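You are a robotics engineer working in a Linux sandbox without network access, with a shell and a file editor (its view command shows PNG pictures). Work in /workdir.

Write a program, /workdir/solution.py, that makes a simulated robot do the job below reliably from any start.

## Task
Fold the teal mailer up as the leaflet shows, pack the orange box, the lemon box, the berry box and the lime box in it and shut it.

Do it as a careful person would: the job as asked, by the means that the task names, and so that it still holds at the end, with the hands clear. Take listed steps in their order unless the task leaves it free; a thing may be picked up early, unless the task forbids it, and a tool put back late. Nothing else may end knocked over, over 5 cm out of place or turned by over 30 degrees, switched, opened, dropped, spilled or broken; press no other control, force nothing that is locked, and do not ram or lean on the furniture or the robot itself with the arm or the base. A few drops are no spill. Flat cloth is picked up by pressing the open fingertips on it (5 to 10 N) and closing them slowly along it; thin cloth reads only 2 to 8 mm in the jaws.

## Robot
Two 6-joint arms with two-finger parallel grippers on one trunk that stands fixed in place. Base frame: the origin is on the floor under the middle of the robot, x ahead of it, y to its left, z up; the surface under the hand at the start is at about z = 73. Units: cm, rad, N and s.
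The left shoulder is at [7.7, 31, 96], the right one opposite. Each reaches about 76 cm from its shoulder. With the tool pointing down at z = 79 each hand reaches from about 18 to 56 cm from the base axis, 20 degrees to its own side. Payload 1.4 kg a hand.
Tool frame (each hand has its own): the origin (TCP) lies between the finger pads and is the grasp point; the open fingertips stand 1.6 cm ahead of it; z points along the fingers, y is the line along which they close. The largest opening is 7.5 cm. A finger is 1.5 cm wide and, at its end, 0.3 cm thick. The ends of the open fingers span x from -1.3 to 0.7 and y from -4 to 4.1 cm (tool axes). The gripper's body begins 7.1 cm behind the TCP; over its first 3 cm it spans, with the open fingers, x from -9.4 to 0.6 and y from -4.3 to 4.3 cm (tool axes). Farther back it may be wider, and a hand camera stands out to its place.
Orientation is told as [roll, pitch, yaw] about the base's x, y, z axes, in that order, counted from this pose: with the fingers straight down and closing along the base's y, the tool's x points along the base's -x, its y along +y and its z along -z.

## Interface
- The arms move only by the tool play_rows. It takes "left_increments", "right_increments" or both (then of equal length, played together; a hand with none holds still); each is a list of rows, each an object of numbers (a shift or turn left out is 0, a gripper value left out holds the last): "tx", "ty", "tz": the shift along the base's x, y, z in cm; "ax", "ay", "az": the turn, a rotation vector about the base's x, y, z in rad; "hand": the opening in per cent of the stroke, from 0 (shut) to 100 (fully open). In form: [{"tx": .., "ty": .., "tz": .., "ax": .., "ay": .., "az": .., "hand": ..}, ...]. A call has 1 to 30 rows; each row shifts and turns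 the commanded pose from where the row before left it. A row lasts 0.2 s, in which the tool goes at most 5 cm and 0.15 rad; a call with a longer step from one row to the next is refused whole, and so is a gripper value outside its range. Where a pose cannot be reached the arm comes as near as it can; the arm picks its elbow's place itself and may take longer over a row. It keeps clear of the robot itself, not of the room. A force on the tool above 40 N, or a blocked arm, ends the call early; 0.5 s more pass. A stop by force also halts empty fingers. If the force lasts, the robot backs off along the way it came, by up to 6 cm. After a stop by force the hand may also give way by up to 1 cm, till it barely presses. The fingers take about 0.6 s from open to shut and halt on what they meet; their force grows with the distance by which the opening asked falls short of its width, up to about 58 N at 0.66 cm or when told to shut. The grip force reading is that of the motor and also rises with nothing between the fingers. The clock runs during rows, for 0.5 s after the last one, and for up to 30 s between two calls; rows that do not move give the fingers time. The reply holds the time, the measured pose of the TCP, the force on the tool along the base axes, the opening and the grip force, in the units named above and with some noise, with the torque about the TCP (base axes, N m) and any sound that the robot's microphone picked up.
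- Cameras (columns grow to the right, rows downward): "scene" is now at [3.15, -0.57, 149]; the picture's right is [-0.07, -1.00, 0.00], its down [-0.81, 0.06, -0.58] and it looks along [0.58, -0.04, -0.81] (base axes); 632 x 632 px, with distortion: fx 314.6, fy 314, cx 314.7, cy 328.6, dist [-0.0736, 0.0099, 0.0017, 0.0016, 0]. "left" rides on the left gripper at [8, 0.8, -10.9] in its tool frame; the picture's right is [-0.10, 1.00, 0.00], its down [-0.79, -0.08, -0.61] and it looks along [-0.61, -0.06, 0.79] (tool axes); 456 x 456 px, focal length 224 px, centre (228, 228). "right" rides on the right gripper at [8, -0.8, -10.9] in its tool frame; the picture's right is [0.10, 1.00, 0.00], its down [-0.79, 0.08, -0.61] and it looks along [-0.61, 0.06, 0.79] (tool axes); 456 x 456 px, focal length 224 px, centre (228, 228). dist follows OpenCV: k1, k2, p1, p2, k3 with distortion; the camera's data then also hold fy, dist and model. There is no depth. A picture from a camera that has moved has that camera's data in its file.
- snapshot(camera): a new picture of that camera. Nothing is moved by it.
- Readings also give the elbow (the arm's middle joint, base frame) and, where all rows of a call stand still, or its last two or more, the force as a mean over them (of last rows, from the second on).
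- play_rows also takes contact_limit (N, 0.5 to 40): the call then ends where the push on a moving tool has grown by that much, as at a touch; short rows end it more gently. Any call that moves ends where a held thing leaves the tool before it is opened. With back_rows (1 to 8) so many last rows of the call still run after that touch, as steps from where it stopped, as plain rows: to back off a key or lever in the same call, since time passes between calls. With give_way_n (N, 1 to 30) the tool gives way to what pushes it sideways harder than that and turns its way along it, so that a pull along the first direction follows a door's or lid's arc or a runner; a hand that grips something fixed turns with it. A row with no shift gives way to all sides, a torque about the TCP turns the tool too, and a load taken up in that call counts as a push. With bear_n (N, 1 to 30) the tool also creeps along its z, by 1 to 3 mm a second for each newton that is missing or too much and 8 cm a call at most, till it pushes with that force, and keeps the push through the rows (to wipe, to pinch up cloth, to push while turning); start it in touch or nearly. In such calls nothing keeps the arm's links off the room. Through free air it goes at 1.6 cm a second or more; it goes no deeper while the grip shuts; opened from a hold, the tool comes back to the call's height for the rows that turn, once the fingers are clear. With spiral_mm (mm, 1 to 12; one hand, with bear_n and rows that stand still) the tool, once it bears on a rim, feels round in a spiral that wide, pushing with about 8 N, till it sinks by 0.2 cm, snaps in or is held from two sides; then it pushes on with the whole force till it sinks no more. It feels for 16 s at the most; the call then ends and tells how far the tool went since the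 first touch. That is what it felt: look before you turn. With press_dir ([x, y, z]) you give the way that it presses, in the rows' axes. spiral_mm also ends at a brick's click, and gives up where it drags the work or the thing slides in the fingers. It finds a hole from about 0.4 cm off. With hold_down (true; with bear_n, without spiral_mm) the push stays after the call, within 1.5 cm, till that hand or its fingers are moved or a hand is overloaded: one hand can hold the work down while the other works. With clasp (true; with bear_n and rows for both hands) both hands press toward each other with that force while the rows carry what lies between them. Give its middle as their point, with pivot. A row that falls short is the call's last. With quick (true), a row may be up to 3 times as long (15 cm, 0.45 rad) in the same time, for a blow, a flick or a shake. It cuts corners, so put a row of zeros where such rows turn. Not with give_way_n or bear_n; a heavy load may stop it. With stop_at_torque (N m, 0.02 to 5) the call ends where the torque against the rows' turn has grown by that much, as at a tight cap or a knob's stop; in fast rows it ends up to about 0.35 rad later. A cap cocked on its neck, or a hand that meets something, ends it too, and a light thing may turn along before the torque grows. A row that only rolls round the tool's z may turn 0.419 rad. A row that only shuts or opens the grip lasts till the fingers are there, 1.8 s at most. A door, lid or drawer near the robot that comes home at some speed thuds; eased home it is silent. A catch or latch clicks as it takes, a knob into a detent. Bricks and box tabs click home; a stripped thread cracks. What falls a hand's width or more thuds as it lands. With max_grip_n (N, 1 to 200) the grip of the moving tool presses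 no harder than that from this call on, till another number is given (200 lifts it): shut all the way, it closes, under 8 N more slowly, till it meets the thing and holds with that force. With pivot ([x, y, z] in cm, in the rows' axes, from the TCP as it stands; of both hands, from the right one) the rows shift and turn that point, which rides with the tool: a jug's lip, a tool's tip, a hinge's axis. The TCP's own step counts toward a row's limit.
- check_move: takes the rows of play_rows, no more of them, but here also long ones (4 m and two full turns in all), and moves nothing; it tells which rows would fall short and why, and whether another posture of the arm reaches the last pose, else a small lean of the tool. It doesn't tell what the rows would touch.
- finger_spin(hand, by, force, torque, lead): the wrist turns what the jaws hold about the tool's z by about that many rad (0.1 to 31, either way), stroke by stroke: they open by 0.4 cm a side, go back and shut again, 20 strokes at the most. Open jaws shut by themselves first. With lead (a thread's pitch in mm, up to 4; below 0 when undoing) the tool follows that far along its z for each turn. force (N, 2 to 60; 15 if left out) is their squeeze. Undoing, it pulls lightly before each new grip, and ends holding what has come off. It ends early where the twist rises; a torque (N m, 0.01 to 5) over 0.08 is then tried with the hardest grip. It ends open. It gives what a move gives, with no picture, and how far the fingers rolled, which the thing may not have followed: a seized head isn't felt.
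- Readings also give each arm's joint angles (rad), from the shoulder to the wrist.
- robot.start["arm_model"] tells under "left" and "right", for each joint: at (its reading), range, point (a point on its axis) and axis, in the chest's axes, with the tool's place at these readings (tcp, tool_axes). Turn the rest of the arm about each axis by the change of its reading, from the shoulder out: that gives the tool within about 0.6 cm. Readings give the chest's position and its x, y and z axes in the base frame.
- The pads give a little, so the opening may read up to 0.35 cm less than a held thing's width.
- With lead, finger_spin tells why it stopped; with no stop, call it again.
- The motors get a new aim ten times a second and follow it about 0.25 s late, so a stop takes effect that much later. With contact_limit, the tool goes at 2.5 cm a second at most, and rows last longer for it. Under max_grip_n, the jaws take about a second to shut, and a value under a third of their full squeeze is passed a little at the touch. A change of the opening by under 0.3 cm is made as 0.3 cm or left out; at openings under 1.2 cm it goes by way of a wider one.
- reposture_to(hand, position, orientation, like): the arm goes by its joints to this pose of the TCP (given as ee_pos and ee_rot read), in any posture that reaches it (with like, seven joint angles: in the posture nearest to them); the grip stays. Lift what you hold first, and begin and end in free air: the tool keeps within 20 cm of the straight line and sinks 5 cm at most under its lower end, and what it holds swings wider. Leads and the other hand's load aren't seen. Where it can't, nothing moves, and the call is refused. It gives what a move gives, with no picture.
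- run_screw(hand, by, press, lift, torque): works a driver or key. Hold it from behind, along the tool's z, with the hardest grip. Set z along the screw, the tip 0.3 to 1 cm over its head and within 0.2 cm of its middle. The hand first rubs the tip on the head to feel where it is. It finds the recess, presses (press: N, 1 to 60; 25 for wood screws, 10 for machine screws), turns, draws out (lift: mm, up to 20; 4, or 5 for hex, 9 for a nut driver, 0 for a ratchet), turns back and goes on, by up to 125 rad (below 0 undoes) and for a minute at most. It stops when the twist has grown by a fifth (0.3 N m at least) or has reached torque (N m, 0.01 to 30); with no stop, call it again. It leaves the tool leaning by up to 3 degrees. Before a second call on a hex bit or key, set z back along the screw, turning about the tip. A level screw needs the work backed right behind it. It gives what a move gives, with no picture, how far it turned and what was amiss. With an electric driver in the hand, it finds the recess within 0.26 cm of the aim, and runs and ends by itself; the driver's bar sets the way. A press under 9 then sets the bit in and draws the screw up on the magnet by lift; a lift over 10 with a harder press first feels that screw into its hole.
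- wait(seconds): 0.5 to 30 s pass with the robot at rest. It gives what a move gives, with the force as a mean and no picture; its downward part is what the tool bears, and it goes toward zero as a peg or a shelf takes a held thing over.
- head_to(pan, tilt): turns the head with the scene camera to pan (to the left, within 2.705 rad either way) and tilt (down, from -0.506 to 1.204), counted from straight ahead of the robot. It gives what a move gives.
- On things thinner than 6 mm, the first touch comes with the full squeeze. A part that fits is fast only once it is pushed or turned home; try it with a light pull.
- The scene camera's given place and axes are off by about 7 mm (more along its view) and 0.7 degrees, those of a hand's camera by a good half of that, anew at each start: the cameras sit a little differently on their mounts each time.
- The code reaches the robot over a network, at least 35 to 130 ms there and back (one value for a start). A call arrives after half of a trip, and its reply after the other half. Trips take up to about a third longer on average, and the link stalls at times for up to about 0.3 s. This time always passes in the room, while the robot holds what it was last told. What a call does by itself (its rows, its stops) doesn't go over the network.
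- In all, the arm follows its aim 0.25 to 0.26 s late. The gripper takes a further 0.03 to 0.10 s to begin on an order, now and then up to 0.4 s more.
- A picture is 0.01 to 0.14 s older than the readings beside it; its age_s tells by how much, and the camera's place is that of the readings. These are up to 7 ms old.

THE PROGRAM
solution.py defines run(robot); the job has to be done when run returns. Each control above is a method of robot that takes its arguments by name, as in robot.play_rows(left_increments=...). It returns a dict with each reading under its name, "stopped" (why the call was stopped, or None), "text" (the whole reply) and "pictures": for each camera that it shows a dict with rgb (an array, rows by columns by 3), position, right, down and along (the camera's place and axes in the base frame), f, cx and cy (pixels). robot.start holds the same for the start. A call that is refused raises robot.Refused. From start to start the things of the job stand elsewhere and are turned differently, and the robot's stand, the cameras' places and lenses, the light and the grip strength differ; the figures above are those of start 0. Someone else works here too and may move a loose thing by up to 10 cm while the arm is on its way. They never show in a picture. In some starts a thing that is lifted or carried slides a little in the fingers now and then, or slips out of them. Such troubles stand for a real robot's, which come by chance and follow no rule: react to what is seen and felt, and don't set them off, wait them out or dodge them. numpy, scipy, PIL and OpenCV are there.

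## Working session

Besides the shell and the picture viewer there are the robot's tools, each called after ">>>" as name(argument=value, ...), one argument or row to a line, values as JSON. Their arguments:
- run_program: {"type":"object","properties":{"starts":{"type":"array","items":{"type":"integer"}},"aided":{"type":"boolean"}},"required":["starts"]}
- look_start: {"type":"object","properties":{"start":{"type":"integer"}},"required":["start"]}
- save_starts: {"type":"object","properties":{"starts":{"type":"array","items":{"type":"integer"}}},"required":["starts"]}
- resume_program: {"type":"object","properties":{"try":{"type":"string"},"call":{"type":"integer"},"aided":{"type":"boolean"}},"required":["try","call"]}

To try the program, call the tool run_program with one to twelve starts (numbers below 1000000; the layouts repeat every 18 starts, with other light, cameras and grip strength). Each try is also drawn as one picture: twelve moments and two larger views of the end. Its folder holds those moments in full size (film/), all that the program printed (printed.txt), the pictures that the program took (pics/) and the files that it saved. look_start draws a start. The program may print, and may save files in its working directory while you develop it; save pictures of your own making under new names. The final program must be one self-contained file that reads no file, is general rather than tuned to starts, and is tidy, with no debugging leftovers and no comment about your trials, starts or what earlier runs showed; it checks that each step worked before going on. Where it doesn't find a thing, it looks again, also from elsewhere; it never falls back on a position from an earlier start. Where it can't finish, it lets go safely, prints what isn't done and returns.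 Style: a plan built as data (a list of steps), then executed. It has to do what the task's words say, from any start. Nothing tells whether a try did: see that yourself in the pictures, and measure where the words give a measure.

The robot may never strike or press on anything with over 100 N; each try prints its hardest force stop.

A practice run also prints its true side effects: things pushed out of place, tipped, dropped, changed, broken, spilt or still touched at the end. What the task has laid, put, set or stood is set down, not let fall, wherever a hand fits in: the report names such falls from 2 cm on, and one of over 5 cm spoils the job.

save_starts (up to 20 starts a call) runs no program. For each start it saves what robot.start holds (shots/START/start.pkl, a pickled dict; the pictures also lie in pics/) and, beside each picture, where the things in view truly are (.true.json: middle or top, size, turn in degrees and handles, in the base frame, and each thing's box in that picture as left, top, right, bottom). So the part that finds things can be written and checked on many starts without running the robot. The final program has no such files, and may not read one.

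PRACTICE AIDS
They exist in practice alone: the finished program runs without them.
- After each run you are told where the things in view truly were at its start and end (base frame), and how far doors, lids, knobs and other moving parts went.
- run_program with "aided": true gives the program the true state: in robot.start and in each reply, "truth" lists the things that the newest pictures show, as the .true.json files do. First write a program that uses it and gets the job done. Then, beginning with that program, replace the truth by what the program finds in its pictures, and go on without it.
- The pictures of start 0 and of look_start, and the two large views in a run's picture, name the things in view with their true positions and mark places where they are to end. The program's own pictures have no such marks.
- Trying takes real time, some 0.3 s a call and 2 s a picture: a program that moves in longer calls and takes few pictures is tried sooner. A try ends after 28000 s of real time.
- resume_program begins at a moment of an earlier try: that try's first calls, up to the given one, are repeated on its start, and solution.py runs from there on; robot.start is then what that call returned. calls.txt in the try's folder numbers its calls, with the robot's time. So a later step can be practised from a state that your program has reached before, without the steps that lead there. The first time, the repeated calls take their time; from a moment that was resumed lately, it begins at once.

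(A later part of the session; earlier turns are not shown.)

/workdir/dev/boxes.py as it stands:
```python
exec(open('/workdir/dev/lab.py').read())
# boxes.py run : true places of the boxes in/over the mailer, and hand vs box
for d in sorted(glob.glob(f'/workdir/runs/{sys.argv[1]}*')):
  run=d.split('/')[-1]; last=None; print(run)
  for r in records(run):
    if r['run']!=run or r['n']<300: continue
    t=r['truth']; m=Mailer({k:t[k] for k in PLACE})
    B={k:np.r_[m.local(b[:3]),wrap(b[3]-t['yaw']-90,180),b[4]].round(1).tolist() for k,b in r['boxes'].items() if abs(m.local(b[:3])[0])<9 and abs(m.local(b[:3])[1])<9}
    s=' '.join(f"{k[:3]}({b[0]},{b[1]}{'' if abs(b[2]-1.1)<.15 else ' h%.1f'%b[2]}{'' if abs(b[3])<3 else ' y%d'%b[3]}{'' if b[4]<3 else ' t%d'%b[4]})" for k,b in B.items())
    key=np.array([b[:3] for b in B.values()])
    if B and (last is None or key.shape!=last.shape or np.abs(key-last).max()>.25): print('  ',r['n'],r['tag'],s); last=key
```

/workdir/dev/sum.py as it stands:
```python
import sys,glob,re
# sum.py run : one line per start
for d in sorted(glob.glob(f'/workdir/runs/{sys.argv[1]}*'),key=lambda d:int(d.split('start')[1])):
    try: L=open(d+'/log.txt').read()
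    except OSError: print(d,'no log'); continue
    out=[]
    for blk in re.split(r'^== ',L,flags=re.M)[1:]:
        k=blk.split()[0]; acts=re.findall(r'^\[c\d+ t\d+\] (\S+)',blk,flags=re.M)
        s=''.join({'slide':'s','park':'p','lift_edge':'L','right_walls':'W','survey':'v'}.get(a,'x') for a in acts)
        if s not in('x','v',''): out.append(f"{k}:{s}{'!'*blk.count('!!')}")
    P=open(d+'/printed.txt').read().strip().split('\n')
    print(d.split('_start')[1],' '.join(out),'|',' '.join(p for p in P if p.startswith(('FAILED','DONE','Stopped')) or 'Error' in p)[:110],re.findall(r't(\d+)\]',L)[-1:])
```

>>> run_program(
  starts=[18,27,28,29,31,32,33,34,35],
  aided=true,
)

```text
start 18: the program ran to its end; ended at 1451 s after 815 calls; force stops 0; side effects: none; picture: runs/142_start18/film.png
truly, at the start (base frame, cm): teal mailer middle [37.1, -0.8, 73.1], turned -73.0 degrees; orange box middle [58.7, 29.6, 73.9], turned -70.0 degrees; teal mailer inside top [37.4, -0.6, 73.2], turned -73.0 degrees; lemon box middle [55.3, -36.3, 73.9], turned -177.0 degrees; berry box middle [52.1, 15.5, 74.1], turned 45.0 degrees; lime box middle [53.8, -25.5, 73.9], turned -147.0 degrees; teal mailer right front ear middle [33.1, -12.6, 73.1], turned to -0.0 degrees (shut 90.0, open 0.0); mill crank middle [44.0, 50.3, 76.1], turned -90.0 degrees; ring burr middle [38.5, 58.5, 74.3], turned -120.0 degrees; teal mailer right outer wall middle [40.3, -11.1, 73.1], turned to -0.0 degrees (shut 90.0, open 0.0); teal mailer front wall middle [30.0, -2.9, 73.1], turned to -0.0 degrees (shut 90.0, open 0.0); teal mailer right wall top middle [41.1, -13.7, 73.1], turned to -0.0 degrees (shut 90.0, open 0.0); teal mailer right inner wall middle [41.8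, -16.2, 73.1], turned to -0.0 degrees (shut 90.0, open 0.0); domed thumb nut middle [50.0, 47.0, 75.0], turned 90.0 degrees; teal mailer right back ear middle [47.0, -8.3, 73.1], turned to 0.0 degrees (shut 90.0, open 0.0); setting wheel middle [50.0, 53.3, 74.4], turned 90.0 degrees
truly, at the end (base frame, cm): cracked liner middle [44.5, -49.0, 81.7], turned 90.0 degrees; flask cup middle [42.5, -65.0, 89.6], turned -90.0 degrees; mill crank middle [44.0, 50.3, 76.1], turned -90.0 degrees; ring burr middle [38.5, 58.5, 74.3], turned -120.0 degrees; domed thumb nut middle [50.0, 47.0, 75.0], turned 90.0 degrees; flask casing middle [42.5, -65.0, 80.5], turned -90.0 degrees; parts board middle [50.0, 50.0, 74.1], turned -90.0 degrees; setting wheel middle [50.0, 53.3, 74.4], turned 90.0 degrees; mill spindle middle [56.0, 53.5, 80.0], turned 90.0 degrees; cone burr middle [56.0, 47.0, 75.1], turned 90.0 degrees; teal mailer right wall top middle [40.9, -9.2, 78.1], turned to 88.7 degrees (shut 90.0, open 0.0); teal mailer right outer wall middle [40.9, -9.4, 75.6], turned to 89.4 degrees (shut 90.0, open 0.0); teal mailer right inner wall middle [40.9, -8.9, 75.7], turned to 90.5 degrees (shut 90.0, open 0.0); teal mailer left wall top middle [40.6, 7.0, 78.1], turned to 91.0 degrees (shut 90.0, open 0.0); teal mailer left outer wall middle [40.6, 7.2, 75.6], turned to 89.5 degrees (shut 90.0, open 0.0); teal mailer left inner wall middle [40.6, 6.7, 75.7], turned to 88.2 degrees (shut 90.0, open 0.0)
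truly, parts that move: teal mailer right front ear turns from 90 (shut) to 0 (open) degrees: -0 at the start, -14 to 148.8 on the way, 89.4 at the end; teal mailer right outer wall turns from 90 (shut) to 0 (open) degrees: -0 at the start, -0.2 to 90.5 on the way, 89.4 at the end; teal mailer front wall turns from 90 (shut) to 0 (open) degrees: -0 at the start, -0 to 144.4 on the way, 89.1 at the end; teal mailer right wall top turns from 90 (shut) to 0 (open) degrees: -0 at the start, -0.1 to 99.9 on the way, 88.7 at the end; teal mailer right inner wall turns from 90 (shut) to 0 (open) degrees: -0 at the start, -0.3 to 108.6 on the way, 90.5 at the end; teal mailer right back ear turns from 90 (shut) to 0 (open) degrees: 0 at the start, -8.6 to 143.7 on the way, 89.4 at the end; teal mailer left inner wall turns from 90 (shut) to 0 (open) degrees: 0 at the start, 0 to 108.4 on the way, 88.2 at the end; teal mailer back wall turns from 90 (shut) to 0 (open) degrees: -0 at the start, -0.5 to 144.7 on the way, 90.3 at the end
lift the right side's edge: a move was cut short: stopped in row 4 (right hand): the held thing left the tool; the commanded pose is now the measured one
DONE 26
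c 815 cpu 148 {'survey': 2, 'park': 2, 'lift_edge front': 7, 'slide upright': 4, 'lift_edge right inner': 3}

start 27: the program ran to its end; ended at 1719 s after 972 calls; force stops 0; side effects: none; picture: runs/142_start27/film.png
truly, at the start (base frame, cm): teal mailer middle [28.0, -2.5, 73.1], turned -90.0 degrees; orange box middle [39.0, 30.8, 73.9], turned 124.0 degrees; teal mailer inside top [28.4, -2.5, 73.2], turned -90.0 degrees; lemon box middle [38.3, -18.2, 73.9], turned -162.0 degrees; berry box middle [50.4, 26.1, 73.9], turned -176.0 degrees; lime box middle [52.3, -29.6, 73.9], turned 120.0 degrees; teal mailer right back ear middle [35.2, -12.6, 73.1], turned to 0.0 degrees (shut 90.0, open 0.0); teal mailer right wall top middle [28.0, -16.0, 73.1], turned to -0.0 degrees (shut 90.0, open 0.0); teal mailer right inner wall middle [28.0, -18.7, 73.1], turned to -0.0 degrees (shut 90.0, open 0.0); teal mailer right outer wall middle [28.0, -13.3, 73.1], turned to -0.0 degrees (shut 90.0, open 0.0); teal mailer right lid wing middle [42.9, -11.8, 73.1], turned to 0.0 degrees (shut 90.0, open 0.0); teal mailer back wall middle [35.4, -2.5, 73.1], turned to -0.0 degrees (shut 90.0, open 0.0); teal mailer right front ear middle [20.8, -12.6, 73.1], turned to -0.0 degrees (shut 90.0, open 0.0); teal mailer lid middle [42.7, -2.5, 73.1], turned to -0.0 degrees (shut 90.0, open 0.0); mill crank middle [39.0, 50.3, 76.1], turned -90.0 degrees; teal mailer tuck flap middle [49.7, -2.5, 73.1], turned to -0.0 degrees (shut 90.0, open 0.0)
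truly, at the end (base frame, cm): teal mailer middle [31.9, -15.4, 73.1], turned -30.0 degrees; orange box middle [27.6, -12.3, 74.1], turned -119.0 degrees; lemon box middle [30.5, -14.0, 74.1], turned -120.0 degrees; berry box middle [33.5, -15.8, 74.1], turned -120.0 degrees; lime box middle [36.5, -17.7, 74.1], turned -121.0 degrees; cracked liner middle [39.5, -49.0, 81.7], turned 90.0 degrees; flask cup middle [37.5, -65.0, 89.6], turned -90.0 degrees; teal mailer tuck flap middle [31.7, -15.8, 87.3], turned to 66.7 degrees (shut 90.0, open 0.0); mill crank middle [39.0, 50.3, 76.1], turned -90.0 degrees; domed thumb nut middle [45.0, 47.0, 75.0], turned 90.0 degrees; teal mailer right lid wing middle [39.4, -17.8, 82.2], turned to 82.7 degrees (shut 90.0, open 0.0); ring burr middle [33.5, 58.5, 74.3], turned -120.0 degrees; teal mailer front wall middle [29.5, -19.6, 75.6], turned to 89.9 degrees (shut 90.0, open 0.0); parts board middle [45.0, 50.0, 74.1], turned -90.0 degrees; mill spindle middle [51.0, 53.5, 80.0], turned 90.0 degrees; teal mailer right wall top middle [38.9, -19.4, 78.1], turned to 92.7 degrees (shut 90.0, open 0.0)
truly, parts that move: teal mailer right back ear turns from 90 (shut) to 0 (open) degrees: 0 at the start, -8.5 to 140.3 on the way, 89.4 at the end; teal mailer right wall top turns from 90 (shut) to 0 (open) degrees: -0 at the start, -1.1 to 99.2 on the way, 92.7 at the end; teal mailer right inner wall turns from 90 (shut) to 0 (open) degrees: -0 at the start, -0.1 to 108.3 on the way, 86.4 at the end; teal mailer right outer wall turns from 90 (shut) to 0 (open) degrees: -0 at the start, -0.2 to 90.6 on the way, 89.5 at the end; teal mailer right lid wing turns from 90 (shut) to 0 (open) degrees: 0 at the start, -19.2 to 141.6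 on the way, 82.7 at the end; teal mailer back wall turns from 90 (shut) to 0 (open) degrees: -0 at the start, -0.2 to 144.7 on the way, 89.3 at the end; teal mailer right front ear turns from 90 (shut) to 0 (open) degrees: -0 at the start, -11.9 to 146.2 on the way, 89.4 at the end; teal mailer lid turns from 90 (shut) to 0 (open) degrees: -0 at the start, -47.3 to 52.4 on the way, 20.2 at the end
lead the tuck flap in: the right hand cannot reach [ 29.2 -23.9  87.4]
lead the tuck flap in: a pose was out of reach
FAILED 24 could not lead the tuck flap in
c 972 cpu 178 {'survey': 2, 'park': 2, 'slide first': 2, 'lift_edge front': 10, 'lift_edge right wing': 2, 'slide upright': 4, 'lift_edge right inner': 2, 'lift_edge left inner': 2, 'lower_lid': 2, 'tuck_in': 4}

start 28: the program ran to its end; ended at 1517 s after 828 calls; force stops 0; side effects: none; picture: runs/142_start28/film.png
truly, at the start (base frame, cm): teal mailer middle [43.1, -2.2, 73.1], turned 40.0 degrees; orange box middle [62.1, 13.2, 73.9], turned -167.0 degrees; teal mailer inside top [42.9, -1.9, 73.2], turned 40.0 degrees; lemon box middle [56.5, -44.8, 73.9], turned 177.0 degrees; berry box middle [67.2, 22.1, 73.9], turned 8.0 degrees; lime box middle [53.9, -30.7, 73.9], turned -55.0 degrees; ring burr middle [43.5, 53.5, 74.3], turned -120.0 degrees; flask cup middle [47.5, -70.0, 89.6], turned -90.0 degrees; mill crank middle [49.0, 45.3, 76.1], turned -90.0 degrees; cracked liner middle [49.5, -54.0, 81.7], turned 90.0 degrees; flask casing middle [47.5, -70.0, 80.5], turned -90.0 degrees; setting wheel middle [55.0, 48.3, 74.4], turned 90.0 degrees; domed thumb nut middle [55.0, 42.0, 75.0], turned 90.0 degrees; parts board middle [55.0, 45.0, 74.1], turned -90.0 degrees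; mill spindle middle [61.0, 48.5, 80.0], turned 90.0 degrees; mill body middle [57.0, 65.0, 76.5], turned -90.0 degrees
truly, at the end (base frame, cm): cracked liner middle [49.5, -54.0, 81.7], turned 90.0 degrees; ring burr middle [43.5, 53.5, 74.3], turned -120.0 degrees; mill crank middle [49.0, 45.3, 76.1], turned -90.0 degrees; flask cup middle [47.5, -70.0, 89.6], turned -90.0 degrees; domed thumb nut middle [55.0, 42.0, 75.0], turned 90.0 degrees; setting wheel middle [55.0, 48.3, 74.4], turned 90.0 degrees; teal mailer right wall top middle [42.6, -13.2, 78.1], turned to 90.8 degrees (shut 90.0, open 0.0); parts board middle [55.0, 45.0, 74.1], turned -90.0 degrees; teal mailer right outer wall middle [42.7, -13.5, 75.6], turned to 89.5 degrees (shut 90.0, open 0.0); mill spindle middle [61.0, 48.5, 80.0], turned 90.0 degrees; teal mailer right inner wall middle [42.6, -12.9, 75.7], turned to 88.3 degrees (shut 90.0, open 0.0); flask casing middle [47.5, -70.0, 80.5], turned -90.0 degrees; cone burr middle [61.0, 42.0, 75.1], turned 90.0 degrees; teal mailer front wall middle [36.8, -5.7, 75.6], turned to 89.1 degrees (shut 90.0, open 0.0); teal mailer lid middle [41.7, -5.2, 77.9], turned to 91.1 degrees (shut 90.0, open 0.0)
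truly, parts that move: teal mailer tuck flap turns from 90 (shut) to 0 (open) degrees: -0 at the start, -0 to 132.4 on the way, 88.4 at the end; teal mailer right lid wing turns from 90 (shut) to 0 (open) degrees: 0 at the start, -19.3 to 152.4 on the way, 89.9 at the end; teal mailer left inner wall turns from 90 (shut) to 0 (open) degrees: -0 at the start, -0 to 106.7 on the way, 90.1 at the end; teal mailer back wall turns from 90 (shut) to 0 (open) degrees: -0 at the start, -0.1 to 146.2 on the way, 90.2 at the end; teal mailer lid turns from 90 (shut) to 0 (open) degrees: -0 at the start, -46.9 to 91.1 on the way, 91.1 at the end; teal mailer left back ear turns from 90 (shut) to 0 (open) degrees: 0 at the start, -11.6 to 145.9 on the way, 89.4 at the end; teal mailer left lid wing turns from 90 (shut) to 0 (open) degrees: 0 at the start, 0 to 147.2 on the way, 88.8 at the end; teal mailer left outer wall turns from 90 (shut) to 0 (open) degrees: -0 at the start, -0.6 to 90.5 on the way, 89.5 at the end
lift the right side's edge: a move was cut short: stopped in row 4 (right hand): the held thing left the tool; the commanded pose is now the measured one
lift the left side's edge: a move was cut short: stopped in row 4 (left hand): the held thing left the tool; the commanded pose is now the measured one
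DONE 26
c 828 cpu 151 {'survey': 2, 'park': 2, 'slide first': 6, 'lift_edge front': 2, 'slide upright': 4, 'crease_ears right': 2, 'lift_edge right inner': 2, 'lift_edge left inner': 2}

start 29: the program ran to its end; ended at 239 s after 104 calls; force stops 0; side effects: none; picture: runs/142_start29/film.png
truly, at the start (base frame, cm): teal mailer middle [28.3, -8.4, 73.1], turned -90.0 degrees; orange box middle [26.4, 13.1, 73.9], turned -13.0 degrees; teal mailer inside top [28.7, -8.3, 73.2], turned -90.0 degrees; lemon box middle [42.1, -37.9, 73.9], turned -35.0 degrees; berry box middle [43.9, 6.7, 74.0], turned 130.0 degrees; lime box middle [25.2, -37.6, 73.9], turned 4.0 degrees; teal mailer right inner wall middle [28.3, -24.5, 73.1], turned to -0.0 degrees (shut 90.0, open 0.0); teal mailer left wall top middle [28.2, 5.2, 73.1], turned to 0.0 degrees (shut 90.0, open 0.0); teal mailer left outer wall middle [28.3, 2.4, 73.1], turned to 0.0 degrees (shut 90.0, open 0.0); teal mailer right wall top middle [28.3, -21.9, 73.1], turned to -0.0 degrees (shut 90.0, open 0.0); teal mailer left inner wall middle [28.2, 7.8, 73.1], turned to 0.0 degrees (shut 90.0, open 0.0); teal mailer left front ear middle [21.0, 1.8, 73.1], turned to -0.0 degrees (shut 90.0, open 0.0); teal mailer left back ear middle [35.5, 1.8, 73.1], turned to 0.0 degrees (shut 90.0, open 0.0); teal mailer right outer wall middle [28.3, -19.1, 73.1], turned to -0.0 degrees (shut 90.0, open 0.0); teal mailer right back ear middle [35.5, -18.5, 73.1], turned to 0.0 degrees (shut 90.0, open 0.0); teal mailer right front ear middle [21.1, -18.5, 73.1], turned to -0.0 degrees (shut 90.0, open 0.0)
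truly, at the end (base frame, cm): teal mailer middle [28.3, -8.4, 73.1], turned -90.0 degrees; orange box middle [26.4, 13.1, 73.9], turned -13.0 degrees; teal mailer inside top [28.7, -8.3, 73.2], turned -90.0 degrees; lemon box middle [42.1, -37.9, 73.9], turned -35.0 degrees; berry box middle [43.9, 6.7, 74.0], turned 130.0 degrees; lime box middle [25.2, -37.6, 73.9], turned 4.0 degrees; mill crank middle [39.0, 40.3, 76.1], turned -90.0 degrees; ring burr middle [33.5, 48.5, 74.3], turned -120.0 degrees; cracked liner middle [39.5, -59.0, 81.7], turned 90.0 degrees; teal mailer right inner wall middle [28.3, -24.5, 73.1], turned to -0.0 degrees (shut 90.0, open 0.0); domed thumb nut middle [45.0, 37.0, 75.0], turned 90.0 degrees; setting wheel middle [45.0, 43.3, 74.4], turned 90.0 degrees; mill spindle middle [51.0, 43.5, 80.0], turned 90.0 degrees; parts board middle [45.0, 40.0, 74.1], turned -90.0 degrees; teal mailer right wall top middle [28.3, -21.9, 73.1], turned to -0.0 degrees (shut 90.0, open 0.0); teal mailer right outer wall middle [28.3, -19.1, 73.1], turned to -0.0 degrees (shut 90.0, open 0.0)
truly, parts that move: teal mailer right inner wall turns from 90 (shut) to 0 (open) degrees: -0 at the start, -0 to -0 on the way, -0 at the end; teal mailer left wall top turns from 90 (shut) to 0 (open) degrees: 0 at the start, 0 to 0 on the way, 0 at the end; teal mailer left outer wall turns from 90 (shut) to 0 (open) degrees: 0 at the start, 0 to 0 on the way, 0 at the end; teal mailer right wall top turns from 90 (shut) to 0 (open) degrees: -0 at the start, -0 to -0 on the way, -0 at the end; teal mailer left inner wall turns from 90 (shut) to 0 (open) degrees: 0 at the start, 0 to 0 on the way, 0 at the end; teal mailer left front ear turns from 90 (shut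) to 0 (open) degrees: -0 at the start, -0 to -0 on the way, -0 at the end; teal mailer left back ear turns from 90 (shut) to 0 (open) degrees: 0 at the start, 0 to 0 on the way, 0 at the end; teal mailer right outer wall turns from 90 (shut) to 0 (open) degrees: -0 at the start, -0 to -0 on the way, -0 at the end
move the boxes aside: a pose was out of reach
move the boxes aside: a pose was out of reach
move the boxes aside: a pose was out of reach
move the boxes aside: a pose was out of reach
move the boxes aside: a pose was out of reach
move the boxes aside: a pose was out of reach
move the boxes aside: a pose was out of reach
move the boxes aside: a pose was out of reach
move the boxes aside: a pose was out of reach
move the boxes aside: a pose was out of reach
move the boxes aside: a pose was out of reach
move the boxes aside: a pose was out of reach
FAILED 1 could not move the boxes aside
c 104 cpu 43 {'park': 12}

start 31: the program ran to its end; ended at 339 s after 185 calls; force stops 0; side effects: none; picture: runs/142_start31/film.png
truly, at the start (base frame, cm): teal mailer middle [25.4, 5.1, 73.1], turned -85.0 degrees; orange box middle [48.3, 23.4, 73.9], turned -137.0 degrees; teal mailer inside top [25.8, 5.2, 73.2], turned -85.0 degrees; lemon box middle [35.0, -25.8, 73.9], turned -14.0 degrees; berry box middle [36.1, 34.0, 73.9], turned -129.0 degrees; lime box middle [54.0, -22.0, 73.9], turned -68.0 degrees; teal mailer left lid wing middle [39.4, 15.6, 73.1], turned to 0.0 degrees (shut 90.0, open 0.0); teal mailer right inner wall middle [26.7, -11.0, 73.1], turned to -0.0 degrees (shut 90.0, open 0.0); teal mailer right back ear middle [33.4, -4.4, 73.1], turned to 0.0 degrees (shut 90.0, open 0.0); teal mailer left back ear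 middle [31.7, 15.8, 73.1], turned to 0.0 degrees (shut 90.0, open 0.0); teal mailer right wall top middle [26.5, -8.3, 73.1], turned to -0.0 degrees (shut 90.0, open 0.0); teal mailer right lid wing middle [40.9, -2.9, 73.1], turned to 0.0 degrees (shut 90.0, open 0.0); teal mailer right outer wall middle [26.3, -5.6, 73.1], turned to -0.0 degrees (shut 90.0, open 0.0); teal mailer left inner wall middle [24.0, 21.3, 73.1], turned to -0.0 degrees (shut 90.0, open 0.0); teal mailer left wall top middle [24.3, 18.6, 73.1], turned to -0.0 degrees (shut 90.0, open 0.0); teal mailer left outer wall middle [24.5, 15.9, 73.1], turned to -0.0 degrees (shut 90.0, open 0.0)
truly, at the end (base frame, cm): teal mailer middle [30.1, 2.5, 73.1], turned -86.0 degrees; orange box middle [51.3, 26.5, 73.9], turned 179.0 degrees; teal mailer inside top [30.5, 2.6, 73.2], turned -86.0 degrees; lemon box middle [35.0, -25.8, 73.9], turned -14.0 degrees; berry box middle [36.1, 34.0, 73.9], turned -129.0 degrees; lime box middle [45.6, -26.1, 73.9], turned 0.0 degrees; cracked liner middle [39.5, -44.0, 81.7], turned 90.0 degrees; flask cup middle [37.5, -60.0, 89.6], turned -90.0 degrees; flask casing middle [37.5, -60.0, 80.5], turned -90.0 degrees; mill crank middle [39.0, 55.3, 76.1], turned -90.0 degrees; domed thumb nut middle [45.0, 52.0, 75.0], turned 90.0 degrees; ring burr middle [33.5, 63.5, 74.3], turned -120.0 degrees; teal mailer left inner wall middle [29.1, 18.7, 73.1], turned to -0.0 degrees (shut 90.0, open 0.0); parts board middle [45.0, 55.0, 74.1], turned -90.0 degrees; setting wheel middle [45.0, 58.3, 74.4], turned 90.0 degrees; mill spindle middle [51.0, 58.5, 80.0], turned 90.0 degrees
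truly, parts that move: teal mailer left lid wing turns from 90 (shut) to 0 (open) degrees: 0 at the start, 0 to 0.1 on the way, 0.1 at the end; teal mailer right inner wall turns from 90 (shut) to 0 (open) degrees: -0 at the start, -0 to -0 on the way, 0 at the end; teal mailer right back ear turns from 90 (shut) to 0 (open) degrees: 0 at the start, 0 to 0.2 on the way, 0.2 at the end; teal mailer left back ear turns from 90 (shut) to 0 (open) degrees: 0 at the start, 0 to 0 on the way, 0 at the end; teal mailer right wall top turns from 90 (shut) to 0 (open) degrees: -0 at the start, -0 to -0 on the way, 0 at the end; teal mailer right lid wing turns from 90 (shut) to 0 (open) degrees: 0 at the start, 0 to 0.2 on the way, 0.2 at the end; teal mailer right outer wall turns from 90 (shut) to 0 (open) degrees: -0 at the start, -0 to -0 on the way, 0 at the end; teal mailer left inner wall turns from 90 (shut) to 0 (open) degrees: -0 at the start, -0 to -0 on the way, -0 at the end
lift the front wall's edge: a pose was out of reach
lift the front wall's edge: a pose was out of reach
lift the front wall's edge: a pose was out of reach
lift the front wall's edge: a pose was out of reach
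lift the front wall's edge: a pose was out of reach
lift the front wall's edge: a pose was out of reach
lift the front wall's edge: a pose was out of reach
lift the front wall's edge: a pose was out of reach
lift the front wall's edge: a pose was out of reach
lift the front wall's edge: a pose was out of reach
FAILED 4 could not lift the front wall's edge
c 185 cpu 70 {'survey': 2, 'park': 2, 'lift_edge front': 10}

start 32: the program ran to its end; ended at 1381 s after 762 calls; force stops 0; side effects: none; picture: runs/142_start32/film.png
truly, at the start (base frame, cm): teal mailer middle [32.0, 9.6, 73.1], turned -52.0 degrees; orange box middle [37.8, 31.4, 74.0], turned 98.0 degrees; teal mailer inside top [32.3, 9.8, 73.2], turned -52.0 degrees; lemon box middle [40.1, -31.9, 73.9], turned -134.0 degrees; berry box middle [56.4, 33.3, 73.9], turned 43.0 degrees; lime box middle [56.9, -20.8, 73.9], turned 138.0 degrees; flask cup middle [42.5, -60.0, 89.6], turned -90.0 degrees; cracked liner middle [44.5, -44.0, 81.7], turned 90.0 degrees; flask casing middle [42.5, -60.0, 80.5], turned -90.0 degrees; teal mailer left outer wall middle [25.3, 18.1, 73.1], turned to 0.0 degrees (shut 90.0, open 0.0); teal mailer left wall top middle [23.6, 20.2, 73.1], turned to 0.0 degrees (shut 90.0, open 0.0); teal mailer left back ear middle [31.4, 22.0, 73.1], turned to 0.0 degrees (shut 90.0, open 0.0); teal mailer left inner wall middle [22.0, 22.3, 73.1], turned to 0.0 degrees (shut 90.0, open 0.0); teal mailer left front ear middle [20.0, 13.1, 73.1], turned to -0.0 degrees (shut 90.0, open 0.0); teal mailer back wall middle [37.8, 14.1, 73.1], turned to -0.0 degrees (shut 90.0, open 0.0); teal mailer front wall middle [26.2, 5.1, 73.1], turned to -0.0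 degrees (shut 90.0, open 0.0)
truly, at the end (base frame, cm): cracked liner middle [44.5, -44.0, 81.7], turned 90.0 degrees; flask cup middle [42.5, -60.0, 89.6], turned -90.0 degrees; flask casing middle [42.5, -60.0, 80.5], turned -90.0 degrees; mill crank middle [44.0, 55.3, 76.1], turned -90.0 degrees; domed thumb nut middle [50.0, 52.0, 75.0], turned 90.0 degrees; ring burr middle [38.5, 63.5, 74.3], turned -120.0 degrees; parts board middle [50.0, 55.0, 74.1], turned -90.0 degrees; teal mailer left wall top middle [39.9, 10.0, 78.1], turned to 91.2 degrees (shut 90.0, open 0.0); mill spindle middle [56.0, 58.5, 80.0], turned 90.0 degrees; cone burr middle [56.0, 52.0, 75.1], turned 90.0 degrees; teal mailer left outer wall middle [39.9, 10.2, 75.6], turned to 89.5 degrees (shut 90.0, open 0.0); teal mailer left inner wall middle [39.9, 9.7, 75.7], turned to 88.0 degrees (shut 90.0, open 0.0); teal mailer right wall top middle [39.6, -6.2, 78.1], turned to 92.1 degrees (shut 90.0, open 0.0); teal mailer right outer wall middle [39.6, -6.4, 75.6], turned to 89.5 degrees (shut 90.0, open 0.0)
truly, parts that move: teal mailer left outer wall turns from 90 (shut) to 0 (open) degrees: 0 at the start, -0.5 to 90.5 on the way, 89.5 at the end; teal mailer left wall top turns from 90 (shut) to 0 (open) degrees: 0 at the start, -0.9 to 101.7 on the way, 91.2 at the end; teal mailer left back ear turns from 90 (shut) to 0 (open) degrees: 0 at the start, -10.8 to 140.1 on the way, 89.4 at the end; teal mailer left inner wall turns from 90 (shut) to 0 (open) degrees: 0 at the start, 0 to 107.9 on the way, 88 at the end; teal mailer left front ear turns from 90 (shut) to 0 (open) degrees: -0 at the start, -13.7 to 150.4 on the way, 89.4 at the end; teal mailer back wall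 turns from 90 (shut) to 0 (open) degrees: -0 at the start, -0.2 to 145.8 on the way, 90.2 at the end; teal mailer front wall turns from 90 (shut) to 0 (open) degrees: -0 at the start, -0 to 144.2 on the way, 89.1 at the end; teal mailer left lid wing turns from 90 (shut) to 0 (open) degrees: -0 at the start, -1.4 to 146.1 on the way, 88.8 at the end
move the boxes aside: the box is not in the jaws
DONE 26
c 762 cpu 142 {'survey': 2, 'park': 3, 'slide first': 2, 'lift_edge front': 5, 'slide upright': 2, 'lift_edge right inner': 2}

start 33: the program ran to its end; ended at 1533 s after 849 calls; force stops 1, the hardest at 40 N; side effects: none; picture: runs/142_start33/film.png
truly, at the start (base frame, cm): teal mailer middle [41.1, 5.4, 73.1], turned 120.0 degrees; orange box middle [47.8, 30.1, 73.9], turned 137.0 degrees; teal mailer inside top [40.8, 5.2, 73.2], turned 120.0 degrees; lemon box middle [38.9, -32.0, 73.9], turned -2.0 degrees; berry box middle [64.4, 24.5, 73.9], turned -70.0 degrees; lime box middle [53.3, -24.4, 73.9], turned 10.0 degrees; teal mailer left lid wing middle [32.9, -10.0, 73.1], turned to 0.0 degrees (shut 90.0, open 0.0); teal mailer left back ear middle [39.9, -6.9, 73.1], turned to 0.0 degrees (shut 90.0, open 0.0); teal mailer lid middle [28.4, -1.9, 73.1], turned to -0.0 degrees (shut 90.0, open 0.0); teal mailer tuck flap middle [22.3, -5.3, 73.1], turned to -0.0 degrees (shut 90.0, open 0.0); teal mailer back wall middle [34.7, 1.8, 73.1], turned to -0.0 degrees (shut 90.0, open 0.0); teal mailer left outer wall middle [46.5, -3.9, 73.1], turned to -0.0 degrees (shut 90.0, open 0.0); teal mailer left wall top middle [47.9, -6.3, 73.1], turned to -0.0 degrees (shut 90.0, open 0.0); teal mailer left inner wall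 middle [49.2, -8.6, 73.1], turned to -0.0 degrees (shut 90.0, open 0.0); teal mailer right lid wing middle [23.7, 6.1, 73.1], turned to 0.0 degrees (shut 90.0, open 0.0); teal mailer right back ear middle [29.8, 10.6, 73.1], turned to 0.0 degrees (shut 90.0, open 0.0)
truly, at the end (base frame, cm): cracked liner middle [49.5, -44.0, 81.7], turned 90.0 degrees; flask cup middle [47.5, -60.0, 89.6], turned -90.0 degrees; flask casing middle [47.5, -60.0, 80.5], turned -90.0 degrees; mill crank middle [49.0, 55.3, 76.1], turned -90.0 degrees; ring burr middle [43.5, 63.5, 74.3], turned -120.0 degrees; domed thumb nut middle [55.0, 52.0, 75.0], turned 90.0 degrees; teal mailer left wall top middle [40.9, 9.2, 78.1], turned to 90.6 degrees (shut 90.0, open 0.0); parts board middle [55.0, 55.0, 74.1], turned -90.0 degrees; setting wheel middle [55.0, 58.3, 74.4], turned 90.0 degrees; teal mailer left lid wing middle [40.5, 8.6, 77.0], turned to 88.5 degrees (shut 90.0, open 0.0); teal mailer left outer wall middle [40.9, 9.4, 75.6], turned to 89.5 degrees (shut 90.0, open 0.0); teal mailer right wall top middle [41.6, -6.9, 78.1], turned to 88.6 degrees (shut 90.0, open 0.0); teal mailer left inner wall middle [40.9, 8.9, 75.7], turned to 88.6 degrees (shut 90.0, open 0.0); mill spindle middle [61.0, 58.5, 80.0], turned 90.0 degrees; teal mailer right lid wing middle [41.2, -6.4, 77.0], turned to 88.5 degrees (shut 90.0, open 0.0); teal mailer right outer wall middle [41.6, -7.1, 75.6], turned to 89.5 degrees (shut 90.0, open 0.0)
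truly, parts that move: teal mailer left lid wing turns from 90 (shut) to 0 (open) degrees: 0 at the start, -0.5 to 144.4 on the way, 88.5 at the end; teal mailer left back ear turns from 90 (shut) to 0 (open) degrees: 0 at the start, -6.4 to 145.7 on the way, 89.4 at the end; teal mailer lid turns from 90 (shut) to 0 (open) degrees: -0 at the start, -37.7 to 80.3 on the way, 80.1 at the end; teal mailer tuck flap turns from 90 (shut) to 0 (open) degrees: -0 at the start, -0 to 131.2 on the way, 98 at the end; teal mailer back wall turns from 90 (shut) to 0 (open) degrees: -0 at the start, -0.3 to 143 on the way, 90.2 at the end; teal mailer left outer wall turns from 90 (shut) to 0 (open) degrees: -0 at the start, -1.5 to 90.5 on the way, 89.5 at the end; teal mailer left wall top turns from 90 (shut) to 0 (open) degrees: -0 at the start, -0.8 to 103.3 on the way, 90.6 at the end; teal mailer left inner wall turns from 90 (shut) to 0 (open) degrees: -0 at the start, -0 to 107.1 on the way, 88.6 at the end
lift the front wall's edge: a move was cut short: stopped in row 3 (right hand): the force on the tool passed its limit at 40 N (the readings are from after the stop); the commanded pose is now the measured one
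DONE 26
c 849 cpu 157 {'survey': 2, 'park': 2, 'slide first': 7, 'lift_edge front': 3, 'slide upright': 2, 'lift_edge right inner': 2, 'press_lid': 4}

start 34: the program ran to its end; ended at 1669 s after 939 calls; force stops 1, the hardest at 40 N; side effects: none; picture: runs/142_start34/film.png
truly, at the start (base frame, cm): teal mailer middle [33.4, -9.3, 73.1], turned -75.0 degrees; orange box middle [48.0, 18.7, 73.9], turned -109.0 degrees; teal mailer inside top [33.8, -9.2, 73.2], turned -75.0 degrees; lemon box middle [34.1, -36.2, 73.9], turned -3.0 degrees; berry box middle [50.1, 8.5, 74.0], turned -152.0 degrees; lime box middle [51.2, -33.7, 73.9], turned -22.0 degrees; mill crank middle [44.0, 45.3, 76.1], turned -90.0 degrees; teal mailer right front ear middle [29.1, -21.0, 73.1], turned to -0.0 degrees (shut 90.0, open 0.0); ring burr middle [38.5, 53.5, 74.3], turned -120.0 degrees; teal mailer right wall top middle [37.0, -22.4, 73.1], turned to -0.0 degrees (shut 90.0, open 0.0); teal mailer right outer wall middle [36.3, -19.8, 73.1], turned to -0.0 degrees (shut 90.0, open 0.0); teal mailer right inner wall middle [37.7, -25.0, 73.1], turned to -0.0 degrees (shut 90.0, open 0.0); domed thumb nut middle [50.0, 42.0, 75.0], turned 90.0 degrees; setting wheel middle [50.0, 48.3, 74.4], turned 90.0 degrees; mill spindle middle [56.0, 48.5, 80.0], turned 90.0 degrees; teal mailer right back ear middle [43.1, -17.2, 73.1], turned to 0.0 degrees (shut 90.0, open 0.0)
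truly, at the end (base frame, cm): cracked liner middle [44.5, -54.0, 81.7], turned 90.0 degrees; mill crank middle [44.0, 45.3, 76.1], turned -90.0 degrees; ring burr middle [38.5, 53.5, 74.3], turned -120.0 degrees; domed thumb nut middle [50.0, 42.0, 75.0], turned 90.0 degrees; flask cup middle [42.5, -70.0, 89.6], turned -90.0 degrees; setting wheel middle [50.0, 48.3, 74.4], turned 90.0 degrees; parts board middle [50.0, 45.0, 74.1], turned -90.0 degrees; mill spindle middle [56.0, 48.5, 80.0], turned 90.0 degrees; cone burr middle [56.0, 42.0, 75.1], turned 90.0 degrees; teal mailer right wall top middle [40.9, -11.5, 78.1], turned to 91.9 degrees (shut 90.0, open 0.0); flask casing middle [42.5, -70.0, 80.5], turned -90.0 degrees; teal mailer right lid wing middle [40.4, -11.0, 77.0], turned to 88.4 degrees (shut 90.0, open 0.0); teal mailer right outer wall middle [40.9, -11.8, 75.6], turned to 89.5 degrees (shut 90.0, open 0.0); mill body middle [52.0, 65.0, 76.5], turned -90.0 degrees; teal mailer tuck flap middle [35.0, -4.3, 77.3], turned to 98.0 degrees (shut 90.0, open 0.0); teal mailer lid middle [39.7, -3.5, 78.8], turned to 80.1 degrees (shut 90.0, open 0.0)
truly, parts that move: teal mailer right front ear turns from 90 (shut) to 0 (open) degrees: -0 at the start, -27.8 to 150.6 on the way, 89.4 at the end; teal mailer right wall top turns from 90 (shut) to 0 (open) degrees: -0 at the start, -1.1 to 102.8 on the way, 91.9 at the end; teal mailer right outer wall turns from 90 (shut) to 0 (open) degrees: -0 at the start, -1.6 to 90.5 on the way, 89.5 at the end; teal mailer right inner wall turns from 90 (shut) to 0 (open) degrees: -0 at the start, -0.3 to 107.8 on the way, 87.2 at the end; teal mailer right back ear turns from 90 (shut) to 0 (open) degrees: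 0 at the start, -11.4 to 147 on the way, 89.4 at the end; teal mailer left back ear turns from 90 (shut) to 0 (open) degrees: 0 at the start, -11.4 to 140.1 on the way, 89.4 at the end; teal mailer left outer wall turns from 90 (shut) to 0 (open) degrees: 0 at the start, -2.7 to 90.5 on the way, 89.5 at the end; teal mailer left wall top turns from 90 (shut) to 0 (open) degrees: 0 at the start, -0.7 to 102.1 on the way, 90.7 at the end
lift the front wall's edge: a move was cut short: stopped in row 2 (right hand): the force on the tool passed its limit at 40 N (the readings are from after the stop); the commanded pose is now the measured one
lift the right side's edge: a move was cut short: stopped in row 4 (right hand): the held thing left the tool; the commanded pose is now the measured one
DONE 26
c 939 cpu 174 {'survey': 2, 'park': 3, 'slide first': 2, 'lift_edge front': 6, 'lift_edge right wing': 2, 'slide upright': 4, 'crease_ears right': 2, 'lift_edge right inner': 3, 'lower_lid': 2, 'press_lid': 4}

start 35: the program ran to its end; ended at 1501 s after 816 calls; force stops 0; side effects: none; picture: runs/142_start35/film.png
truly, at the start (base frame, cm): teal mailer middle [37.8, -15.7, 73.1], turned -80.0 degrees; orange box middle [47.4, 18.1, 73.9], turned -54.0 degrees; teal mailer inside top [38.2, -15.6, 73.2], turned -80.0 degrees; lemon box middle [49.4, -37.9, 73.9], turned -55.0 degrees; berry box middle [57.3, 18.2, 73.9], turned -109.0 degrees; lime box middle [46.9, -29.6, 74.0], turned 170.0 degrees; teal mailer right front ear middle [32.5, -26.9, 73.1], turned to -0.0 degrees (shut 90.0, open 0.0); teal mailer right outer wall middle [39.8, -26.3, 73.1], turned to -0.0 degrees (shut 90.0, open 0.0); teal mailer right wall top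 middle [40.3, -29.0, 73.1], turned to 0.0 degrees (shut 90.0, open 0.0); teal mailer right inner wall middle [40.7, -31.6, 73.1], turned to 0.0 degrees (shut 90.0, open 0.0); teal mailer left inner wall middle [34.9, 0.3, 73.1], turned to -0.0 degrees (shut 90.0, open 0.0); teal mailer left wall top middle [35.3, -2.4, 73.1], turned to -0.0 degrees (shut 90.0, open 0.0); teal mailer right back ear middle [46.8, -24.3, 73.1], turned to 0.0 degrees (shut 90.0, open 0.0); teal mailer left front ear middle [28.9, -7.0, 73.1], turned to -0.0 degrees (shut 90.0, open 0.0); teal mailer front wall middle [30.6, -17.0, 73.1], turned to -0.0 degrees (shut 90.0, open 0.0); teal mailer left outer wall middle [35.8, -5.0, 73.1], turned to -0.0 degrees (shut 90.0, open 0.0)
truly, at the end (base frame, cm): cracked liner middle [44.5, -54.0, 81.7], turned 90.0 degrees; mill crank middle [44.0, 45.3, 76.1], turned -90.0 degrees; ring burr middle [38.5, 53.5, 74.3], turned -120.0 degrees; flask cup middle [42.5, -70.0, 89.6], turned -90.0 degrees; domed thumb nut middle [50.0, 42.0, 75.0], turned 90.0 degrees; setting wheel middle [50.0, 48.3, 74.4], turned 90.0 degrees; parts board middle [50.0, 45.0, 74.1], turned -90.0 degrees; mill spindle middle [56.0, 48.5, 80.0], turned 90.0 degrees; teal mailer right wall top middle [42.7, -14.2, 78.1], turned to 88.3 degrees (shut 90.0, open 0.0); flask casing middle [42.5, -70.0, 80.5], turned -90.0 degrees; cone burr middle [56.0, 42.0, 75.1], turned 90.0 degrees; teal mailer right outer wall middle [42.7, -14.4, 75.6], turned to 89.5 degrees (shut 90.0, open 0.0); teal mailer right inner wall middle [42.7, -13.9, 75.7], turned to 90.9 degrees (shut 90.0, open 0.0); mill body middle [52.0, 65.0, 76.5], turned -90.0 degrees; teal mailer front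 wall middle [37.9, -6.1, 75.6], turned to 89.1 degrees (shut 90.0, open 0.0); teal mailer lid middle [42.8, -6.1, 77.9], turned to 91.1 degrees (shut 90.0, open 0.0)
truly, parts that move: teal mailer right front ear turns from 90 (shut) to 0 (open) degrees: -0 at the start, -16.4 to 155.5 on the way, 89.4 at the end; teal mailer right outer wall turns from 90 (shut) to 0 (open) degrees: -0 at the start, -0.2 to 90.6 on the way, 89.5 at the end; teal mailer right wall top turns from 90 (shut) to 0 (open) degrees: 0 at the start, -0.8 to 100.5 on the way, 88.3 at the end; teal mailer right inner wall turns from 90 (shut) to 0 (open) degrees: 0 at the start, 0 to 106.1 on the way, 90.9 at the end; teal mailer left inner wall turns from 90 (shut) to 0 (open) degrees: -0 at the start, -0 to 107.1 on the way, 83.5 at the end; teal mailer left wall top turns from 90 (shut) to 0 (open) degrees: -0 at the start, -1.1 to 103.2 on the way, 95.6 at the end; teal mailer right back ear turns from 90 (shut) to 0 (open) degrees: 0 at the start, -13 to 142.8 on the way, 89.4 at the end; teal mailer left front ear turns from 90 (shut) to 0 (open) degrees: -0 at the start, -16.4 to 149.6 on the way, 89.4 at the end
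DONE 26
c 816 cpu 146 {'survey': 2, 'park': 3, 'slide first': 2, 'lift_edge front': 6, 'lift_edge right wing': 2, 'slide upright': 2, 'lift_edge right inner': 2, 'lift_edge left inner': 2}
```

```bash
cd /workdir; ls runs | tail -3; python3 dev/sum.py 142
```

```text
142_start33
142_start34
142_start35
18 1:pps 4:LLLLLLL 5:L 8:s 10:sx 13:LLLWx! 14:sLx 22:sx | DONE 26 ['1399']
27 1:pps 4:LLLLLLLsLLL 5:LL 8:s 10:sx 13:LLWx 14:LLx 22:sx 23:xsx 24:xxxx!! | FAILED 24 could not lead the tuck flap in ['1702']
28 1:ppssssss 4:LL 5:L 8:s 10:xx 12:sx 13:LLWx! 14:sLLx! 23:sx | DONE 26 ['1459']
29 1:pppppppppppp!!!!!!!!!!!! | FAILED 1 could not move the boxes aside ['223']
31 1:pps 4:LLLLLLLLLL!!!!!!!!!! | FAILED 4 could not lift the front wall's edge ['317']
32 1:ppss 4:LLLLL 5:L 8:s 13:LLWx 14:Lx 15:px! 17:sx | DONE 26 ['1327']
33 1:psssssss 4:LLL! 5:L 8:s 13:LLWx 14:Lx 15:psx 25:xxxx | DONE 26 ['1509']
34 1:ppss 4:LLLLLL! 5:LL 8:s 10:sxsx 13:LLLWx! 14:sLx 15:px 23:xx 25:xxxx | DONE 26 ['1643']
35 1:pppss 4:LLLLLL 5:LL 8:s 13:LLWx 14:LLx 23:sx | DONE 26 ['1446']
```

```bash
cd /workdir; for s in 33 34 35 18 28 32 27; do python3 dev/boxes.py 142_start$s | tail -2 | cut -c1-200; done; for s in 33 34 27; do echo == $s; sed -n '/^== 22/,$p' runs/142_start$s/log.txt | cut -c1-220; done
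```

```text
   652 pack lime ora(-6.0,0.1) lem(-2.8,-0.5) ber(0.5,-0.3) lim(4.8,-0.1)
   676 close_row ora(-5.1,0.3 y-6) lem(-2.0,-0.5 y-6) ber(1.2,-0.5 y-6) lim(4.9,-0.2)
   729 pack lime ora(-5.0,-0.6) lem(-1.8,0.3) ber(1.6,-0.2) lim(5.4,-0.7 h7.8 t13)
   740 pack lime ora(-5.0,-0.6) lem(-1.8,0.3) ber(1.5,-0.2) lim(5.0,0.3)
   659 pack lime ora(-5.3,-0.4 y3) lem(-1.9,0.5) ber(1.3,-0.3) lim(5.2,-1.0 h7.6 t13)
   669 pack lime ora(-5.4,-0.4) lem(-2.2,0.4) ber(1.0,-0.3) lim(5.1,0.4)
   658 pack lime ora(-5.0,0.3) lem(-1.8,-0.2) ber(1.4,-0.2) lim(5.3,-0.8 h8.0 t12)
   669 pack lime ora(-5.2,0.3) lem(-2.0,-0.2) ber(1.2,-0.2) lim(5.5,0.1)
   670 pack lime ora(-5.2,-0.0) lem(-2.0,0.3) ber(1.5,-0.4) lim(5.2,-0.5 h7.8 t13)
   681 pack lime ora(-5.0,-0.1) lem(-1.8,0.2) ber(1.5,-0.4) lim(5.3,0.2)
   613 pack lime ora(-5.0,-0.1) lem(-1.7,-0.4) ber(1.5,0.2) lim(5.1,-0.7 h7.6 t13)
   624 pack lime ora(-5.0,-0.2) lem(-1.7,-0.4) ber(1.5,0.1) lim(5.3,-0.1)
   895 tuck_in ora(-5.2,0.5) lem(-2.1,0.4) ber(1.5,0.5) lim(5.0,0.2)
   928 tuck_in ora(-5.3,0.7) lem(-2.0,0.7) ber(1.5,0.6) lim(5.0,0.4)
== 33
== 22 c737
[c737 t1328] crease_tuck
     -> lid=-7 tuck=69 lw=83 rw=88 ERR rw+4
== 23 c756
[c756 t1375] lower_lid
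     -> lid=29 tuck=63 lw=82 rw=88 x=41.6 ERR tuck-6
== 24 c770
[c770 t1400] tuck_in
     -> lid=82 tuck=93 lw=71 rw=80 yaw=-88 ERR tuck-5 lw-18 rw-9
== 25 c800
[c800 t1448] press_lid
     -> lid=82 tuck=93 ERR tuck-5 lw-18 rw-9
[c813 t1470] press_lid
     -> lid=82 tuck=93 lw=73 ERR tuck-5 lw-16 rw-9
[c824 t1489] press_lid
     -> lid=82 tuck=93 rw=71 ERR tuck-5 lw-17 rw-17
[c837 t1509] press_lid
     -> lid=82 tuck=93 lw=73 rw=68 ERR tuck-5 lw-15 rw-20
== 34
== 22 c807
[c807 t1440] crease_tuck
     -> lid=-5 tuck=67 lw=93 rw=86 x=42.7 ERR lw+7 rw+5
== 23 c828
[c828 t1488] lower_lid
     -> lid=27 lw=83 rw=85 x=41.2 ERR 
[c842 t1513] lower_lid
     -> lid=29 tuck=68 lw=86 rw=83 x=40.4 yaw=-81 ERR 
== 24 c855
[c855 t1534] tuck_in
     -> lid=81 tuck=94 lw=79 rw=73 x=39.9 ERR lw-9 rw-16
== 25 c889
[c889 t1585] press_lid
     -> lid=81 tuck=94 ERR lw-9 rw-16
[c902 t1605] press_lid
     -> lid=82 tuck=94 lw=74 rw=70 ERR lw-14 rw-18
[c913 t1624] press_lid
     -> lid=81 tuck=94 ERR lw-14 rw-18
[c925 t1643] press_lid
     -> lid=83 tuck=94 lw=73 rw=65 ERR lw-16 rw-23
== 27
== 22 c790
[c790 t1419] slide upright
     -> rw=85 x=41.8 y=-0.9 yaw=-90 ERR 
[c802 t1436] crease_tuck
     -> lid=-9 tuck=69 rw=82 x=42.1 y=-0.5 ERR lw+5 rw+6
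== 23 c823
[c823 t1483] lower_lid
     -> lid=9 tuck=66 lw=80 rw=81 x=39.2 y=2.1 yaw=-81 ERR 
[c837 t1508] slide upright
     -> lid=7 x=41.3 y=-0.7 yaw=-89 ERR tuck-5
[c851 t1526] lower_lid
     -> lid=30 lw=80 rw=86 yaw=-86 ERR 
== 24 c864
[c864 t1548] tuck_in
     -> lid=21 tuck=74 rw=80 x=35.8 y=-7.8 yaw=-75 ERR tuck-5
[c897 t1599] tuck_in
     -> lid=22 tuck=77 lw=77 rw=83 x=32.5 y=-15.1 yaw=-64 ERR tuck-4 x+0.3
[c930 t1653] tuck_in
     !! c955 the right hand cannot reach [ 29.2 -23.9  87.4] 
     -> lid=19 tuck=65 lw=80 rw=85 x=31.5 yaw=-30 ERR 
[c963 t1702] tuck_in
     !! c964 a pose was out of reach out of reach, approached as far as the arm can: row 15 (row 15: the arm would meet the robot's body; short by 1.3 cm and 0.105 rad)
     -> lid=19 tuck=65 ERR 
FAILED 24 could not lead the tuck flap in
```

```bash
cd /workdir; for s in 29 31; do echo == $s; grep -m3 -B1 -A1 '!!' runs/142_start$s/log.txt | cut -c1-330; done
```

```text
== 29
[c16 t30] park
     !! c19 a pose was out of reach out of reach, approached as far as the arm can: row 1 (row 1: the arm would meet the robot's body; short by 1.7 cm and 0.0 rad)
[c24 t54] park
     !! c27 a pose was out of reach out of reach, approached as far as the arm can: row 1 (row 1: the arm would meet the robot's body; short by 1.7 cm and 0.0 rad)
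[c32 t72] park
     !! c35 a pose was out of reach out of reach, approached as far as the arm can: row 1 (row 1: the arm would meet the robot's body; short by 1.6 cm and 0.017 rad)
[c40 t90] park
== 31
[c85 t163] lift_edge front
     !! c87 a pose was out of reach out of reach, approached as far as the arm can: row 1 (row 1: the arm would meet the robot's body; short by 1.6 cm and 0.0 rad)
     -> front=0 lfe=1 rfe=0 ERR 
[c94 t188] lift_edge front
     !! c97 a pose was out of reach out of reach, approached as far as the arm can: row 1 (row 1: the arm would meet the robot's body; short by 1.1 cm and 0.017 rad)
     -> front=0 ERR 
[c104 t204] lift_edge front
     !! c107 a pose was out of reach out of reach, approached as far as the arm can: row 1 (row 1: the arm would meet the robot's body; short by 1.0 cm and 0.017 rad)
     -> front=0 ERR 
```

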